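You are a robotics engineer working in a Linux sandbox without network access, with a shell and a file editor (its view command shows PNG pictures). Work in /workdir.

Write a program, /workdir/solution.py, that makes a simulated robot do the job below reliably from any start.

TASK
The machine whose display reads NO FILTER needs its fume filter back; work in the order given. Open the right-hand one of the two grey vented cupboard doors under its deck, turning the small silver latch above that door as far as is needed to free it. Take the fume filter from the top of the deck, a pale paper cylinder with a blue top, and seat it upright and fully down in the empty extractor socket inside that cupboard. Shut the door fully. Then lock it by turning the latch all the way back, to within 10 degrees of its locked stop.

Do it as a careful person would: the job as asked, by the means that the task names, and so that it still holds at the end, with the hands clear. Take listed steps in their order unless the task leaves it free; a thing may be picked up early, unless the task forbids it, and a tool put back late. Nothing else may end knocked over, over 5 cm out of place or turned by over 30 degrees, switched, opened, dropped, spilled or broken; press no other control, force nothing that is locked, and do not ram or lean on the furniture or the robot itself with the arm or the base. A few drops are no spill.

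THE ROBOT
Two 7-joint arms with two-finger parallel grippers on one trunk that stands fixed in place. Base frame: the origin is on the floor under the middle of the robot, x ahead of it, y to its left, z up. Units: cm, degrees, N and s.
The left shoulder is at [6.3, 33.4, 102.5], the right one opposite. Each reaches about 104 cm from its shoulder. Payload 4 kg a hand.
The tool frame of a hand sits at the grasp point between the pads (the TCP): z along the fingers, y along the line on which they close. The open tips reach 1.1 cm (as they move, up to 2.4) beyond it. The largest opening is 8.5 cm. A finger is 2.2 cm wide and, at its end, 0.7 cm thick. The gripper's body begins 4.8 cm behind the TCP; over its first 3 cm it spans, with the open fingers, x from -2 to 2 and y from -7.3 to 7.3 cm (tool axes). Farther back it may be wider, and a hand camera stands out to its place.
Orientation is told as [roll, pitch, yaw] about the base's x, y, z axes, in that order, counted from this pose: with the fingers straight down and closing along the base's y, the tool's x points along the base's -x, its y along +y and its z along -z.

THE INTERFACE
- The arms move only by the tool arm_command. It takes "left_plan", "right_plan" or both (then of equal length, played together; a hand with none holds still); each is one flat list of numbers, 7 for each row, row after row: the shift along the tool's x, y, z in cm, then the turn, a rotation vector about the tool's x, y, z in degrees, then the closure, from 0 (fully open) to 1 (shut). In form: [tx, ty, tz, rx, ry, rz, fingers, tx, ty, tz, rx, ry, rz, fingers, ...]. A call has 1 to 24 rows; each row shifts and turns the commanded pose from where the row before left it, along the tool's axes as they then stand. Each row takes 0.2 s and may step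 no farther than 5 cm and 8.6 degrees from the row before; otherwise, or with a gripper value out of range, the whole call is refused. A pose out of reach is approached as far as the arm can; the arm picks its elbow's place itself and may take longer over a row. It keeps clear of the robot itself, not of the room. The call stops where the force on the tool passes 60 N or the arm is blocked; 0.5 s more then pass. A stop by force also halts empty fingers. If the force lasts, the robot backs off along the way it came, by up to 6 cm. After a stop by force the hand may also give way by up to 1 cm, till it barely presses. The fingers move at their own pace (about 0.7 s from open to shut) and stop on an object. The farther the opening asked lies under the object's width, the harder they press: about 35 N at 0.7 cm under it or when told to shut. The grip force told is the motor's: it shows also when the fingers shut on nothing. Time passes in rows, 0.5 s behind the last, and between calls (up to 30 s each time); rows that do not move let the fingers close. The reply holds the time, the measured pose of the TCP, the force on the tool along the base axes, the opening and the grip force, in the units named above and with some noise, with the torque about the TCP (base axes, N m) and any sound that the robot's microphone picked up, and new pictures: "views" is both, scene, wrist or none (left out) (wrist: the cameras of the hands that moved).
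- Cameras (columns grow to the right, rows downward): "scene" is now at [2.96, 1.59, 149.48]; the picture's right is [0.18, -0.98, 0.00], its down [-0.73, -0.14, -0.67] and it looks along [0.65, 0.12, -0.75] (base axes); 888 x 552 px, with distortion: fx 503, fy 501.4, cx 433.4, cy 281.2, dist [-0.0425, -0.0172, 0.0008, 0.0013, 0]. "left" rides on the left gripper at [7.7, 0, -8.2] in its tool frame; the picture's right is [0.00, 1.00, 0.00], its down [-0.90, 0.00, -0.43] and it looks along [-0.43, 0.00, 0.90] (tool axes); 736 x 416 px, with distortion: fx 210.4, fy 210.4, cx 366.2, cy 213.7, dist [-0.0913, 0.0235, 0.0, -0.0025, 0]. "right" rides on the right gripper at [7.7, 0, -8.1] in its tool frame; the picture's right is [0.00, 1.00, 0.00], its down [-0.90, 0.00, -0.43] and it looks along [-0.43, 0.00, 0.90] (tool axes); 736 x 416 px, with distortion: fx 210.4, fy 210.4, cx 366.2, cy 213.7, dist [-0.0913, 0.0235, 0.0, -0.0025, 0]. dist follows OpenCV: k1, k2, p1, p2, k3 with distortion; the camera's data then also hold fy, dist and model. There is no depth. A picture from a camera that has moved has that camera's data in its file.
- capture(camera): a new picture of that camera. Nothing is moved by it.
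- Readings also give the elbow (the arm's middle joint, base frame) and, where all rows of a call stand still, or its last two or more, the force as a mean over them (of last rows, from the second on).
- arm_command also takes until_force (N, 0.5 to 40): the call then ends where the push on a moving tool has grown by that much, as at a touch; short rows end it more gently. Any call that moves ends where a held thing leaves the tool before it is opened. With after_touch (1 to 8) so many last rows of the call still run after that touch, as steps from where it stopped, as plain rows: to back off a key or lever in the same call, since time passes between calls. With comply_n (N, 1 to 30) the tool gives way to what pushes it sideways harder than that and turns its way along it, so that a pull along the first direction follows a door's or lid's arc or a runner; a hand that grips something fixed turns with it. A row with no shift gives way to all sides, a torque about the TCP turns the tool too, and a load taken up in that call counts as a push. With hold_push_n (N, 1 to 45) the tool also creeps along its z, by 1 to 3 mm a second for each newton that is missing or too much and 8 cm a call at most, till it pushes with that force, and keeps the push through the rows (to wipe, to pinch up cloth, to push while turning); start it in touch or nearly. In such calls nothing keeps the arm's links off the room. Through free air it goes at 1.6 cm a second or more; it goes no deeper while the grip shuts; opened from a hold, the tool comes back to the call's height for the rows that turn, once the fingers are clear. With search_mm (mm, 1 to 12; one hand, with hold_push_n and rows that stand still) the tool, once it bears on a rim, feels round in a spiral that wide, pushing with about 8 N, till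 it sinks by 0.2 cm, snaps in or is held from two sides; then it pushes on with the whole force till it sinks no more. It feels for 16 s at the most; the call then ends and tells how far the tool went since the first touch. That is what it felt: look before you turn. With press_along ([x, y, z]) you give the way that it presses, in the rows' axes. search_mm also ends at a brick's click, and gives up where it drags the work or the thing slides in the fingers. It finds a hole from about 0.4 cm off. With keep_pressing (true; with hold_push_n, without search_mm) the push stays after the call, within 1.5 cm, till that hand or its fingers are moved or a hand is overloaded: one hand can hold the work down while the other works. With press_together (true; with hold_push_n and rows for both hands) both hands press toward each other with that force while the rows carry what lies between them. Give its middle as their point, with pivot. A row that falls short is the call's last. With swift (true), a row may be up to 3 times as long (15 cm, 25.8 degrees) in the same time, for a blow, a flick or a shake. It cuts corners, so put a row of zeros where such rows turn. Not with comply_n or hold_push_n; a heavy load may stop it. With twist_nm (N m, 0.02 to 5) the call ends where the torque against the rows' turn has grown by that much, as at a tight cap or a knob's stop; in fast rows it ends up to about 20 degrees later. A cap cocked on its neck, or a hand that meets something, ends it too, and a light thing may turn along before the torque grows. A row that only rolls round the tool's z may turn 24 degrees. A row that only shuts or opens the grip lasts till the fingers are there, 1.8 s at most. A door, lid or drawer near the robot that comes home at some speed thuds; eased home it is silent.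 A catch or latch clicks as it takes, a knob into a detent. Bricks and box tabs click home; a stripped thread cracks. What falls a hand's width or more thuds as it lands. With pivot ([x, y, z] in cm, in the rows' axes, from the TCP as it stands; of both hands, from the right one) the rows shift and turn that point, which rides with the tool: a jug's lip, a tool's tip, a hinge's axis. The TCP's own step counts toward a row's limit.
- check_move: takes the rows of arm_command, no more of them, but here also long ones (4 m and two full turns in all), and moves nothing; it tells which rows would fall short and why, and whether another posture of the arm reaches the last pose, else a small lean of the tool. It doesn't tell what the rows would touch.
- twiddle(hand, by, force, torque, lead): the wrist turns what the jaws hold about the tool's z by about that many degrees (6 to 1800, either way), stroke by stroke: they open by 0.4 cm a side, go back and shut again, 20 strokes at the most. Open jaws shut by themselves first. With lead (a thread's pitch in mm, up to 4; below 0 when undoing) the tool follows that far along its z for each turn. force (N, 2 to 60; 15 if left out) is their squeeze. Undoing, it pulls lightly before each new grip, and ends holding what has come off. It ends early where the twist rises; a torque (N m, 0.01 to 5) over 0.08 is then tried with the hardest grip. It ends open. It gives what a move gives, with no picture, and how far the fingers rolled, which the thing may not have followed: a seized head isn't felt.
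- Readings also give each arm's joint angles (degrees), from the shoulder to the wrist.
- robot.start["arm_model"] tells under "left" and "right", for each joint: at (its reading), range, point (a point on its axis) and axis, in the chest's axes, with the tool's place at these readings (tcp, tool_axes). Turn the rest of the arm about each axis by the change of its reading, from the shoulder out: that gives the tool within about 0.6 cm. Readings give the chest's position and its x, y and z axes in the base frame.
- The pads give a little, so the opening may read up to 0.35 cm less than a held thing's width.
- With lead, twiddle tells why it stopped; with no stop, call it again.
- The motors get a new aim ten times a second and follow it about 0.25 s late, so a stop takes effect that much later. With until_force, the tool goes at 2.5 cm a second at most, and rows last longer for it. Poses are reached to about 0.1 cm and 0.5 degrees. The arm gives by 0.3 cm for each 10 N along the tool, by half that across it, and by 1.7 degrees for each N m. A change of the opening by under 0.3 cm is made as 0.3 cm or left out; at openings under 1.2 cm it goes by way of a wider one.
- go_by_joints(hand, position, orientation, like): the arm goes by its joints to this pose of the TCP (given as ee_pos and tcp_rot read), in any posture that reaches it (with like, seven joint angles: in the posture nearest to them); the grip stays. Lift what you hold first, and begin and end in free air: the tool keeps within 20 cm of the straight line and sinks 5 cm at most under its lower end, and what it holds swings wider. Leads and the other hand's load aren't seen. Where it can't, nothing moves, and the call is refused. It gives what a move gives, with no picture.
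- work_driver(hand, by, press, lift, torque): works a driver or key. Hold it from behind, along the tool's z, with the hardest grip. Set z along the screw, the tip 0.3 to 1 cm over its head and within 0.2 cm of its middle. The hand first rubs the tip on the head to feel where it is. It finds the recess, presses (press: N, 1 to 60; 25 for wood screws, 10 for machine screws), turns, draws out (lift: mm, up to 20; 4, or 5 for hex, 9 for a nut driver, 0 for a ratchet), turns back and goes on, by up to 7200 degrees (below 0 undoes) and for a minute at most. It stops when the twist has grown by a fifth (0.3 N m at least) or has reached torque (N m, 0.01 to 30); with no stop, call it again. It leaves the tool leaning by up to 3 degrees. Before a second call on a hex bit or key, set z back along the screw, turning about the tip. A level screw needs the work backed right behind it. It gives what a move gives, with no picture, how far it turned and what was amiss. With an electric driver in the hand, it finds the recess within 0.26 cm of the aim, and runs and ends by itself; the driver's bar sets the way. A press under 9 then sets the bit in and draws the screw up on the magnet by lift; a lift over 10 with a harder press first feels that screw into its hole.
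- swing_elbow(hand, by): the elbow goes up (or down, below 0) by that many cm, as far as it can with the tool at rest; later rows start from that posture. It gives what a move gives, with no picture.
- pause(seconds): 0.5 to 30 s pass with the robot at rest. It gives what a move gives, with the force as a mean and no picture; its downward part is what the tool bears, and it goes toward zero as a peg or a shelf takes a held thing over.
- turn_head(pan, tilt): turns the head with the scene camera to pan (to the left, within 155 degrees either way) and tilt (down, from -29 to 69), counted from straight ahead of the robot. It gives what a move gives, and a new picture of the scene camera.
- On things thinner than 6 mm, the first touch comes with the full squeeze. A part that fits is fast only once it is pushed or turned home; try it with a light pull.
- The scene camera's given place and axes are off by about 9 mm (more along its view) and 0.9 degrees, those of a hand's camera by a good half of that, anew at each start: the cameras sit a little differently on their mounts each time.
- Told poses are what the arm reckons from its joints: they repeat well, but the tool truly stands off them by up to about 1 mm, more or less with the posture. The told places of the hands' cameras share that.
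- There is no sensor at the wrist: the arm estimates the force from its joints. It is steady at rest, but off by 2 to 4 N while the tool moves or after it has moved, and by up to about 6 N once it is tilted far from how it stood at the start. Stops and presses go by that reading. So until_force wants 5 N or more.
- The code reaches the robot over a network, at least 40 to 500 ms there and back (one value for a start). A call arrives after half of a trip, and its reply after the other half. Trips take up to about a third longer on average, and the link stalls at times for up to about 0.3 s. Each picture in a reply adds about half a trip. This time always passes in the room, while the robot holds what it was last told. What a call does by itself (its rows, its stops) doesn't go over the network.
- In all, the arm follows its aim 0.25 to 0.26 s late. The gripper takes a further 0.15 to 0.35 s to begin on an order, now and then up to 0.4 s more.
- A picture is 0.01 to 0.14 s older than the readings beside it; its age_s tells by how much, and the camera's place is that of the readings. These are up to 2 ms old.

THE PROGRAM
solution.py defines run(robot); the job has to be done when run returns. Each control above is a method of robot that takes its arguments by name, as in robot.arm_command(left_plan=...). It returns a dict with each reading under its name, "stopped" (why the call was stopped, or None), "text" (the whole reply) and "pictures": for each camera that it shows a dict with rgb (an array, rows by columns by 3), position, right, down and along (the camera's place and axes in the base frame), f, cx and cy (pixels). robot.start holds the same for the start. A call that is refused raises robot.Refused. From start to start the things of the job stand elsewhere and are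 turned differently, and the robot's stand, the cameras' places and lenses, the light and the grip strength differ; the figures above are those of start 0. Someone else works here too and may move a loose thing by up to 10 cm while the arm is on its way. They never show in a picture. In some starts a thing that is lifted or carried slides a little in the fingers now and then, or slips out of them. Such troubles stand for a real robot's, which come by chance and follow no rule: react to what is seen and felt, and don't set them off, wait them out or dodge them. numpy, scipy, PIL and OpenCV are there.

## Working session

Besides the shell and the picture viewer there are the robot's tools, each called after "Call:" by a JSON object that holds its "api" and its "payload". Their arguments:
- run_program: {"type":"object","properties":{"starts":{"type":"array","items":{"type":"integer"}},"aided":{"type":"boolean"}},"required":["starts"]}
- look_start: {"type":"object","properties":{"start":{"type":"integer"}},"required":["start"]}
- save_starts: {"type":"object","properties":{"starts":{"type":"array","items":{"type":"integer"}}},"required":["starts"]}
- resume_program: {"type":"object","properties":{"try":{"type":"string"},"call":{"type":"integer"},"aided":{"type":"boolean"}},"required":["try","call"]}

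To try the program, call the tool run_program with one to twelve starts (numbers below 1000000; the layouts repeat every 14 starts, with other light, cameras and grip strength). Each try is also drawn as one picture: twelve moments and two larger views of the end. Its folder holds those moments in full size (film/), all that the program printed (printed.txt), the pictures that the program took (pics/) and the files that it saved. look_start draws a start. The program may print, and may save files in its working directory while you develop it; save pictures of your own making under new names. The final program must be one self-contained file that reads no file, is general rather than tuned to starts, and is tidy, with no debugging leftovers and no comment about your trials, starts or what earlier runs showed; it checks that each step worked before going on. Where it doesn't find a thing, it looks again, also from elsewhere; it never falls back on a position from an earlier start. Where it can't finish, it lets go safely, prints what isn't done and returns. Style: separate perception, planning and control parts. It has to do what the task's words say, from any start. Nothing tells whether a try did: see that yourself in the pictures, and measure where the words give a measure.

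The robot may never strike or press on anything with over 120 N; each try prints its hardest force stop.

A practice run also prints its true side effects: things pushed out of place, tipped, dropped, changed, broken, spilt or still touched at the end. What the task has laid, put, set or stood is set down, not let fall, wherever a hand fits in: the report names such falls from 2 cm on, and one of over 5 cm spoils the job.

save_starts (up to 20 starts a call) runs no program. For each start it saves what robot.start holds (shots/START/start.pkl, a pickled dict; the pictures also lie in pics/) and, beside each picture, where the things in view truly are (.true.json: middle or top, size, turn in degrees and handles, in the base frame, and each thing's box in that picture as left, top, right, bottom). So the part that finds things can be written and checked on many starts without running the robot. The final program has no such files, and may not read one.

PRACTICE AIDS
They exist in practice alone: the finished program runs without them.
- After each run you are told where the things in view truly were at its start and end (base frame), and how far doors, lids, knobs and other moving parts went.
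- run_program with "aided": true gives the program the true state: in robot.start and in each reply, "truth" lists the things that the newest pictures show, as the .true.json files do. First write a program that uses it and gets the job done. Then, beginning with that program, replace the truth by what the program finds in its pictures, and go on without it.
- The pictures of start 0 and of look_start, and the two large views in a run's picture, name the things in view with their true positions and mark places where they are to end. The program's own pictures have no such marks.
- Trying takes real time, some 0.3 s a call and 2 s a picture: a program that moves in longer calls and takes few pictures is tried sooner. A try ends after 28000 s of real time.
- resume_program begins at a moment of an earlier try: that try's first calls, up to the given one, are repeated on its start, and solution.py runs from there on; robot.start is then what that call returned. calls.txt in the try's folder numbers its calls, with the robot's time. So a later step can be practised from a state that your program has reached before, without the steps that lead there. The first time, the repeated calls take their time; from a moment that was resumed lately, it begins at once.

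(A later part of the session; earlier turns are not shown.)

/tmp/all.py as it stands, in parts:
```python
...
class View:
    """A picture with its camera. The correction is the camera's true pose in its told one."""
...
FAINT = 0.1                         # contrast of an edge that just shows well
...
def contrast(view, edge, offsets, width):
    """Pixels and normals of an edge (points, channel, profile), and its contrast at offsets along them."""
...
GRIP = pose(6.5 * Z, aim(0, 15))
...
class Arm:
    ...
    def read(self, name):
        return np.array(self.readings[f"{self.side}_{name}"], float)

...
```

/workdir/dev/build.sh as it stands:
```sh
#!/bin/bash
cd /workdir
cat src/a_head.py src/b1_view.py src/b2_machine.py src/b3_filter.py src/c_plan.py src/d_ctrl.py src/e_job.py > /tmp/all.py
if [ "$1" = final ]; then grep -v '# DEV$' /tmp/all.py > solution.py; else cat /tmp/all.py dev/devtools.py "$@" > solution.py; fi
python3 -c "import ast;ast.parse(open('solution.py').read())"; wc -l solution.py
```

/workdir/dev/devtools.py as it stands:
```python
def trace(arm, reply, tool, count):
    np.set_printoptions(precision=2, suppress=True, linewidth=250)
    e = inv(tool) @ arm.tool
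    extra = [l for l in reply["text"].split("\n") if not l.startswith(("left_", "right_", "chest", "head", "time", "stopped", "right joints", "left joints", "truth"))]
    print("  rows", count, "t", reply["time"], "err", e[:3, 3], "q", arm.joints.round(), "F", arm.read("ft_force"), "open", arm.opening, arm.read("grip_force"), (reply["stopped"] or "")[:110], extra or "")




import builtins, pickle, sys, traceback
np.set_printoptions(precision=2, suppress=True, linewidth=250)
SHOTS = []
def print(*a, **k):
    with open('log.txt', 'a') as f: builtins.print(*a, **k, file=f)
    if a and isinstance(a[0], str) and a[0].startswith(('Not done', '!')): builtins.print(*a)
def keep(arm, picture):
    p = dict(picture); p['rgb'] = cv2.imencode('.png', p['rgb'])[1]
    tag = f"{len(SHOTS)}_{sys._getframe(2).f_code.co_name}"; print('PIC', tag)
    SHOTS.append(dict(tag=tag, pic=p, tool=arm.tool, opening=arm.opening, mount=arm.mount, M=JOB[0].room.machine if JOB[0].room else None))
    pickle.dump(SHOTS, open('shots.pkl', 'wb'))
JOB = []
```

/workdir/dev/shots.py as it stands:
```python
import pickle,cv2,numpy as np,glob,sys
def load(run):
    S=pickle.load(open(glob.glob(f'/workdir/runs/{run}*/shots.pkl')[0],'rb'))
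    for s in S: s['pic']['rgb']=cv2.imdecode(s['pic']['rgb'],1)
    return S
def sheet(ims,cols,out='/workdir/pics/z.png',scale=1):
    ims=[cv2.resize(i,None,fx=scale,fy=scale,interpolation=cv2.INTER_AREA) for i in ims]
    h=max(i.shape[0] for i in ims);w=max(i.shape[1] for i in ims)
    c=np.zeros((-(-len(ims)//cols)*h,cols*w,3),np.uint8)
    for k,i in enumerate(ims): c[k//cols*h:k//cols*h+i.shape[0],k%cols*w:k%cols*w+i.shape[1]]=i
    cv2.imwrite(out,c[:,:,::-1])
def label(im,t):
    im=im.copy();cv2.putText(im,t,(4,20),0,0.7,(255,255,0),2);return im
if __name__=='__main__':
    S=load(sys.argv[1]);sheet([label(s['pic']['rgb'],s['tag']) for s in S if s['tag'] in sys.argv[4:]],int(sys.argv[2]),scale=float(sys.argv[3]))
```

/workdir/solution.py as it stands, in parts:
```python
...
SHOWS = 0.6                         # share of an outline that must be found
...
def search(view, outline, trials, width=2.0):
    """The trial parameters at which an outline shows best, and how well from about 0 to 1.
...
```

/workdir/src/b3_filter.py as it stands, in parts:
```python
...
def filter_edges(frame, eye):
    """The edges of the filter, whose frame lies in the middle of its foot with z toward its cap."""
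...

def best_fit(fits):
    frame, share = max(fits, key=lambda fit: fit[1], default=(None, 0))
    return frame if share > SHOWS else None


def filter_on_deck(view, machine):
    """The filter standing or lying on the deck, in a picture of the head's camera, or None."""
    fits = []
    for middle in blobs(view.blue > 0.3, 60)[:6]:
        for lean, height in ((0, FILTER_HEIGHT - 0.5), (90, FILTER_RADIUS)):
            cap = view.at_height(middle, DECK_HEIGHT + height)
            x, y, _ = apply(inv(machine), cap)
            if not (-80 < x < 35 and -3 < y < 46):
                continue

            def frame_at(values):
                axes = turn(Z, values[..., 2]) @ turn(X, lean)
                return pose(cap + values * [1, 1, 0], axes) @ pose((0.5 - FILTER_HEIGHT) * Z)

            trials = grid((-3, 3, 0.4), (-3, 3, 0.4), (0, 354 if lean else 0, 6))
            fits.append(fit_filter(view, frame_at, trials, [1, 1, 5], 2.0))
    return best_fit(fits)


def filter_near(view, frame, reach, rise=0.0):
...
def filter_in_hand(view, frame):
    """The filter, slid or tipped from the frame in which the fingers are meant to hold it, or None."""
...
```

Call:
{"api": "run_program", "payload": {"starts": [37,43]}}

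```text
start 37: the program ran to its end; ended at 316 s after 136 calls; force stops 0; side effects: none; picture: runs/018_start37/film.png
truly, at the start (base frame, cm): first filter cupboard door middle [66.9, 0.1, 43.7], turned to 0.0 degrees (shut 0.0, open 95.0); fume filter middle [83.9, 5.6, 93.0], turned 15.0 degrees; first filter cupboard latch middle [69.6, 0.2, 79.4], turned to 25.0 degrees (shut 0.0, open 90.0); first supply cupboard latch middle [45.5, 24.3, 79.1], turned to 0.0 degrees (shut 0.0, open 90.0)
truly, at the end (base frame, cm): first filter cupboard door middle [66.9, 0.1, 43.7], turned to -0.0 degrees (shut 0.0, open 95.0); fume filter middle [77.3, 8.0, 58.5], turned 25.0 degrees; first filter cupboard latch middle [70.6, -0.8, 79.1], turned to -0.0 degrees (shut 0.0, open 90.0); ceramic blank middle [64.8, -42.8, 90.5], turned -45.0 degrees; ceramic blank middle [65.3, -43.2, 90.4], turned -45.0 degrees; ceramic blank middle [65.7, -43.7, 90.4], turned -45.0 degrees; ceramic blank middle [66.1, -44.1, 90.4], turned -45.0 degrees; ceramic blank middle [66.5, -44.6, 90.5], turned -45.0 degrees; ceramic blank middle [67.0, -45.0, 90.5], turned -45.0 degrees; ceramic blank middle [67.4, -45.4, 90.5], turned -45.0 degrees; ceramic blank middle [67.9, -45.8, 90.4], turned -45.0 degrees; ceramic blank middle [68.2, -46.3, 90.5], turned -45.0 degrees; ceramic blank middle [68.7, -46.7, 90.4], turned -45.0 degrees; ceramic blank middle [69.2, -47.1, 90.5], turned -45.0 degrees; ceramic blank middle [69.6, -47.6, 90.4], turned -45.0 degrees; ceramic blank middle [70.1, -48.0, 90.5], turned -45.0 degrees
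truly, parts that move: first filter cupboard door turns from 0 (shut) to 95 (open) degrees: 0 at the start, 0 to 89.9 on the way, -0 at the end; first filter cupboard latch turns from 0 (shut) to 90 (open) degrees: 25 at the start, -0 to 87.1 on the way, -0 at the end; first supply cupboard latch turns from 0 (shut) to 90 (open) degrees: 0 at the start, 0 to 0 on the way, 0 at the end; first vacuum switch turns from 0 (shut) to 60 (open) degrees: 0 at the start, 0 to 0 on the way, 0 at the end; first cover switch turns from 0 (shut) to 60 (open) degrees: 0 at the start, 0 to 0 on the way, 0 at the end; first pattern switch turns from 0 (shut) to 60 (open) degrees: 0 at the start, 0 to 0 on the way, 0 at the end; first stop button slides from 0 (shut) to 5 (open) mm: 0 at the start, 0 to 0 on the way, 0 at the end; first reset button slides from 0 (shut) to 4 (open) mm: -0 at the start, -0 to -0 on the way, -0 at the end
! trouble: the filter isn't seated 190.2

start 43: the program ran to its end; ended at 307 s after 136 calls; force stops 0; side effects: none; picture: runs/018_start43/film.png
truly, at the start (base frame, cm): first filter cupboard door middle [74.0, 0.1, 43.7], turned to 0.0 degrees (shut 0.0, open 95.0); fume filter middle [85.7, 21.2, 93.0], turned -173.0 degrees; first filter cupboard latch middle [76.7, 0.2, 79.4], turned to 25.0 degrees (shut 0.0, open 90.0); first supply cupboard latch middle [52.6, 24.3, 79.1], turned to 0.0 degrees (shut 0.0, open 90.0)
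truly, at the end (base frame, cm): first filter cupboard door middle [74.0, 0.1, 43.7], turned to -0.0 degrees (shut 0.0, open 95.0); fume filter middle [84.2, 7.8, 58.5], turned -174.0 degrees; first filter cupboard latch middle [77.7, -0.8, 79.1], turned to -0.0 degrees (shut 0.0, open 90.0); ceramic blank middle [71.9, -42.8, 90.5], turned -45.0 degrees; ceramic blank middle [72.3, -43.2, 90.4], turned -45.0 degrees; ceramic blank middle [72.8, -43.7, 90.4], turned -45.0 degrees; ceramic blank middle [73.2, -44.1, 90.4], turned -45.0 degrees; ceramic blank middle [73.6, -44.6, 90.5], turned -45.0 degrees; ceramic blank middle [74.1, -45.0, 90.5], turned -45.0 degrees; ceramic blank middle [74.5, -45.4, 90.5], turned -45.0 degrees; ceramic blank middle [74.9, -45.8, 90.4], turned -45.0 degrees; ceramic blank middle [75.3, -46.3, 90.5], turned -45.0 degrees; ceramic blank middle [75.8, -46.7, 90.4], turned -45.0 degrees; ceramic blank middle [76.2, -47.1, 90.5], turned -45.0 degrees; first supply cupboard latch middle [52.6, 24.3, 79.1], turned to 0.0 degrees (shut 0.0, open 90.0); ceramic blank middle [76.6, -47.6, 90.4], turned -45.0 degrees
truly, parts that move: first filter cupboard door turns from 0 (shut) to 95 (open) degrees: 0 at the start, 0 to 92.1 on the way, -0 at the end; first filter cupboard latch turns from 0 (shut) to 90 (open) degrees: 25 at the start, -0 to 87 on the way, -0 at the end; first supply cupboard latch turns from 0 (shut) to 90 (open) degrees: 0 at the start, 0 to 0 on the way, 0 at the end; first vacuum switch turns from 0 (shut) to 60 (open) degrees: 0 at the start, 0 to 0 on the way, 0 at the end; first pattern switch turns from 0 (shut) to 60 (open) degrees: 0 at the start, 0 to 0 on the way, 0 at the end; first cover switch turns from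 0 (shut) to 60 (open) degrees: 0 at the start, 0 to 0 on the way, 0 at the end; first supply cupboard door turns from 0 (shut) to 95 (open) degrees: 0 at the start, 0 to 0 on the way, 0 at the end; first chuck fixture slides from 0 (shut) to 323 (open) mm: 0 at the start, 0 to 0 on the way, 0 at the end
! trouble: the filter isn't seated 184.2
```

```bash
cd /workdir && cat > /tmp/t3.py <<'E'
import glob,re,collections,numpy as np
R=collections.defaultdict(list)
for d in sorted(glob.glob('/workdir/runs/01[2-8]*/log.txt')):
    L=open(d).read()
    for m in re.finditer(r'PIC (\d+_check_grip)\n((?:   filter.*\n)+)grip.*foot \[(.*?)\]',L):
        sc,sh,b=map(float,m.group(2).strip().split('\n')[-1].split()[-3:])
        x,y,z=map(float,m.group(3).split())
        k='deck' if z>80 else 'mouth' if y<0 else 'half' if y<8 else 'over' if z>53 else 'down'
        R[k].append((sh,sc,b,d.split('/')[3],m.group(1)))
for k,v in R.items():
    v.sort(); a=np.array([x[:3] for x in v]); print(k,len(v),a.min(0),np.median(a,0),a.std(0).round(2),[(x[0],x[3],x[4]) for x in v[:4]])
E
python3 /tmp/t3.py
```

```text
deck 110 [0.71 0.48 0.56] [0.84 0.78 0.74] [0.05 0.06 0.04] [(0.71, '013_start15', '12_check_grip'), (0.73, '015_start32', '18_check_grip'), (0.75, '013_start15', '11_check_grip'), (0.75, '014_start26', '13_check_grip')]
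mouth 45 [0.8  0.48 0.57] [0.88 0.79 0.72] [0.04 0.05 0.05] [(0.8, '014_start26', '14_check_grip'), (0.81, '014_start26', '24_check_grip'), (0.81, '012_start22', '14_check_grip'), (0.81, '015_start33', '21_check_grip')]
half 43 [0.75 0.7  0.67] [0.84 0.75 0.73] [0.05 0.02 0.03] [(0.75, '012_start20', '15_check_grip'), (0.76, '014_start26', '25_check_grip'), (0.76, '014_start26', '15_check_grip'), (0.76, '014_start26', '16_check_grip')]
over 43 [0.65 0.56 0.43] [0.79 0.6  0.55] [0.05 0.02 0.04] [(0.65, '014_start26', '26_check_grip'), (0.68, '016_start38', '16_check_grip'), (0.69, '015_start34', '22_check_grip'), (0.71, '012_start18', '16_check_grip')]
down 41 [0.7  0.6  0.48] [0.77 0.66 0.56] [0.05 0.02 0.04] [(0.7, '012_start21', '17_check_grip'), (0.71, '012_start20', '17_check_grip'), (0.71, '015_start33', '24_check_grip'), (0.72, '012_start18', '17_check_grip')]
```

```bash
cd /workdir && cat > /tmp/t4.py <<'E'
import sys
sys.path.insert(0,'/workdir/dev')
from disp import *
from shots import load
ims=[]
for run,tag in (('014_start26','26_check_grip'),('016_start38','16_check_grip'),('015_start34','22_check_grip'),('012_start21','17_check_grip')):
    s=[x for x in load(run) if x['tag']==tag][0]
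    v=View(s['pic'],s['mount']); fr=filter_in_hand(v,s['tool']@inv(GRIP))
    im=np.clip(s['pic']['rgb']*1.8,0,255).astype(np.uint8); K=2
    im=cv2.resize(im,None,fx=K,fy=K,interpolation=cv2.INTER_CUBIC)
    out=[]
    for e in filter_edges(fr,v.eye):
        off=np.linspace(-2,2,21); px,nm,c=contrast(v,e,off,1.5)
        b=np.argmax(c*(1-0.3*(off/2)**2),1); cc=c[np.arange(len(b)),b]
        ok=(np.abs(off[b])<1.2)&(np.tanh(np.maximum(cc,0)/FAINT)>0.25); out.append(f'{ok.sum()}/{len(ok)}')
        for p,o,w in zip(px,ok,cc): cv2.circle(im,(int(p[0]*K+.5),int(p[1]*K+.5)),2,(0,255,0) if o else (255,0,0) if w<0.026 else (255,255,0),-1)
    print(run,out); ims.append(im[150:800,420:1060])
sheet(ims,2,scale=0.85)
E
python3 /tmp/t4.py
```

```text
014_start26 ['10/24', '8/12', '24/24', '2/14', '4/5', '8/12', '5/5', '9/12']
016_start38 ['12/24', '11/12', '23/24', '6/14', '5/5', '6/12', '4/5', '6/12']
015_start34 ['10/24', '10/12', '24/24', '3/14', '4/5', '8/12', '4/5', '8/12']
012_start21 ['24/24', '10/12', '22/24', '1/14', '4/5', '6/12', '4/5', '3/12']
```

View /workdir/pics/z.png

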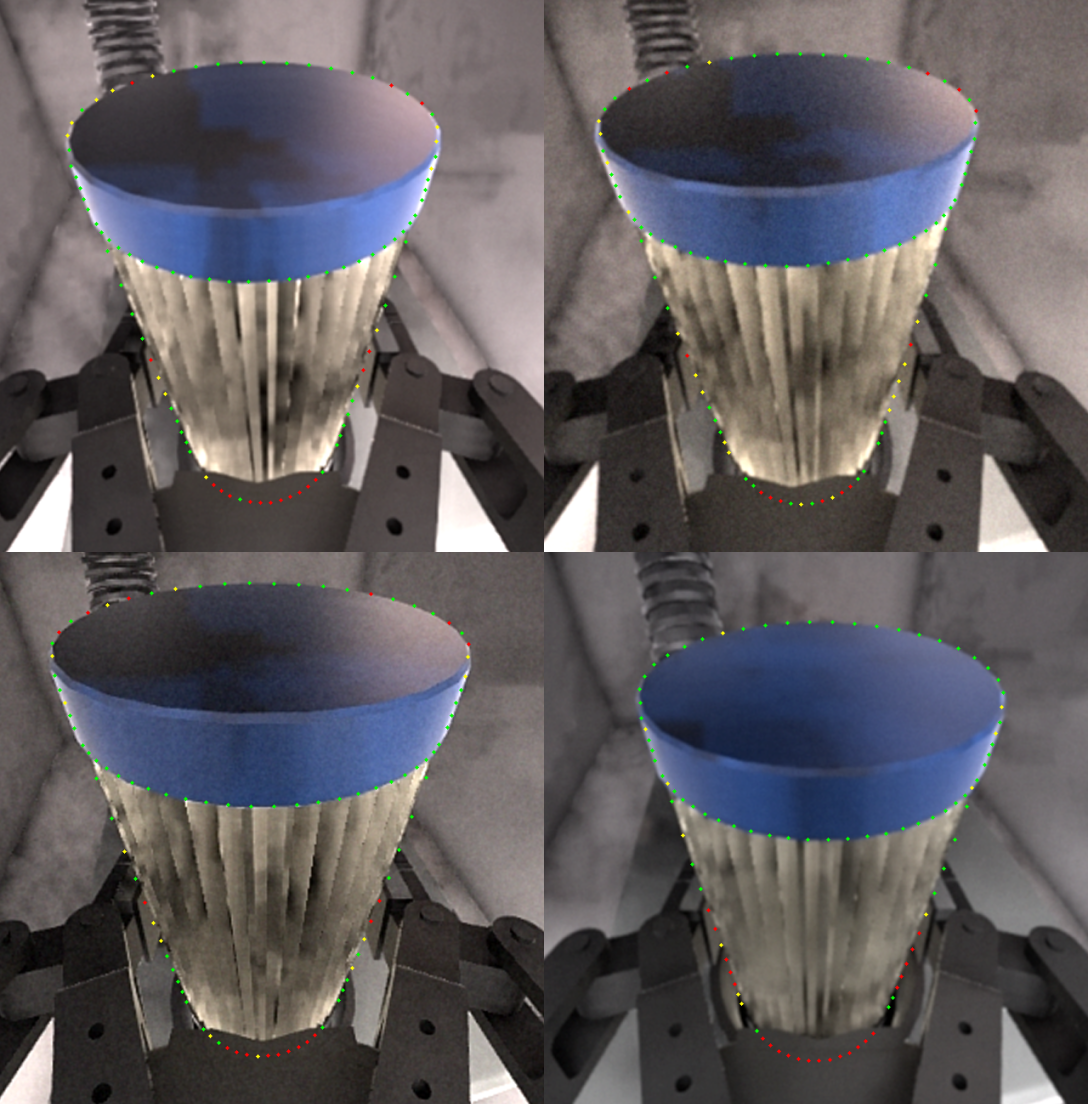

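```bash
cd /workdir && python3 - <<'E'
def sub(f,a,b):
    s=open(f).read(); assert s.count(a)==1,(f,a,s.count(a)); open(f,'w').write(s.replace(a,b))
sub('src/b3_filter.py','''def best_fit(fits):
    frame, share = max(fits, key=lambda fit: fit[1], default=(None, 0))
    return frame if share > SHOWS else None
''','''def best_fit(fits, hidden=0.0):
    """The frame of the best fit, or None if too little shows of the outline that isn't hidden."""
    frame, share = max(fits, key=lambda fit: fit[1], default=(None, 0))
    return frame if share > SHOWS * (1 - hidden) else None
''')
sub('src/b3_filter.py','''            break
    return best_fit(fits)
''','''            break
    return best_fit(fits, hidden=0.1)   # the hand hides its foot
''')
E
cat > /tmp/t5.py <<'E'
import sys
sys.path.insert(0,'/workdir/dev')
from disp import *
from shots import load
from multiprocessing import Pool
import os
def job(d):
    run=os.path.basename(d); L=open(d+'/log.txt').read(); out=[]
    for s in load(run):
        m=re.search(rf"PIC {s['tag']}\n(?:   filter.*\n)+grip \[(.*?)\]",L)
        if not s['tag'].endswith('check_grip') or not m: continue
        g=np.array(m.group(1).split(),float)
        fr=filter_in_hand(View(s['pic'],s['mount']),s['tool']@inv(GRIP))
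        e=None if fr is None else norm((inv(fr)@s['tool'])[:3,3]-g)
        if e is None or e>0.25: out.append((run,s['tag'],g.tolist(),e))
    return out
if __name__=='__main__':
    ds=[d for d in sorted(glob.glob('/workdir/runs/01[2-8]*')) if os.path.exists(d+'/shots.pkl')]
    with Pool(4) as p:
        for r in p.map(job,ds):
            for x in r: print(x)
    print(len(ds))
E
time OMP_NUM_THREADS=1 OPENBLAS_NUM_THREADS=1 python3 /tmp/t5.py; dev/build.sh final; python3 - <<'E'
s=open('/workdir/solution.py').read()
import re
print(max(map(len,s.split('\n'))), '\n\n\n\n' in s, 'DEV' in s, s.count('print('))
E
```

```text
44
1357 solution.py
116 True False 1
real	0m30.922s
user	0m56.944s
sys	0m2.442s
```

```bash
cd /workdir && python3 - <<'E'
import glob
for f in sorted(glob.glob('src/*.py')):
    s=open(f).read().strip('\n')+'\n'
    open(f,'w').write(s if 'a_head' in f else '\n\n'+s)
E
dev/build.sh final; python3 - <<'E'
import re,ast
s=open('/workdir/solution.py').read()
print('\n\n\n\n' in s, [m.start() for m in re.finditer(r'[^\n]\n\n?(def|class) ',s)], re.findall(r' +\n',s))
print(re.findall(r'#.*',s))
E
cp -r src src_v3; cp solution.py /tmp/final_v3.py
```

```text
1355 solution.py
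False [4485, 36677] []
['# ======================================================================================', '# Dimensions of the equipment, in the machine frame', '# ======================================================================================', '# y of the front face and of the shut door', '# the stops of its fin, clockwise from upright', '# x of the dark gap between the two doors', "# outer and inner face, from the hinge's axis", '# middle of the bar, from the hinge', "# how far from the hinge the fingers take the door's top between them", '# the socket is looked for round here', '# corners of a patch that is clear of the fittings', '# of the nearly shut fingers, beyond the grasp point', '# ======================================================================================', '# Geometry', '# ======================================================================================', '# ======================================================================================', '# Perception', '# ======================================================================================', "# How an edge shows, from a channel's values to its left, on it and to its right as it runs in the picture.", '# contrast of an edge that just shows well', '# share of an outline that must be found', '# the hand hides its foot', '# ======================================================================================', '# Planning', '# ======================================================================================', "# covers a hand's camera, in the tool's frame", '# cabinet', '# control panel and laser housing', '# racks', '# guard posts, their rail and what they guard', '# handle', "# the latch's keeper", "# the robot's own, in the base frame", '# then the whole deck counts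 as high as the filter', "# the left arm, drawn in and out of the head's view", '# angles of the door', "# the most that a shut door's angle reads when it is felt for", "# the tool's distance from the latch where the fingertips meet its face", '# and where they turn its fin', "# The tool in the filter's frame, whose y is turned to the way that the hand comes from.", '# for a filter that lies with its cap away from the arm', '# shifts of a grip on the way to it', "# that frame's axes on the way into the cupboard, clear of the guard post", '# how far before the socket that way begins', '# how high the filter is carried over the deck', '# ======================================================================================', '# Control', '# ======================================================================================', "# the correction to its camera's told pose, once it is measured", "# the tool's pose in the filter's frame, while the hand holds it", '# the middle of its floor, in the machine frame', '# whether the filter was last seen in the cupboard', '# ---- Getting about ----', '# ---- The machine and its latch ----', '# ---- The door ----', '# ---- Taking the filter and setting it down ----', '# ---- Seating the filter ----']
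```

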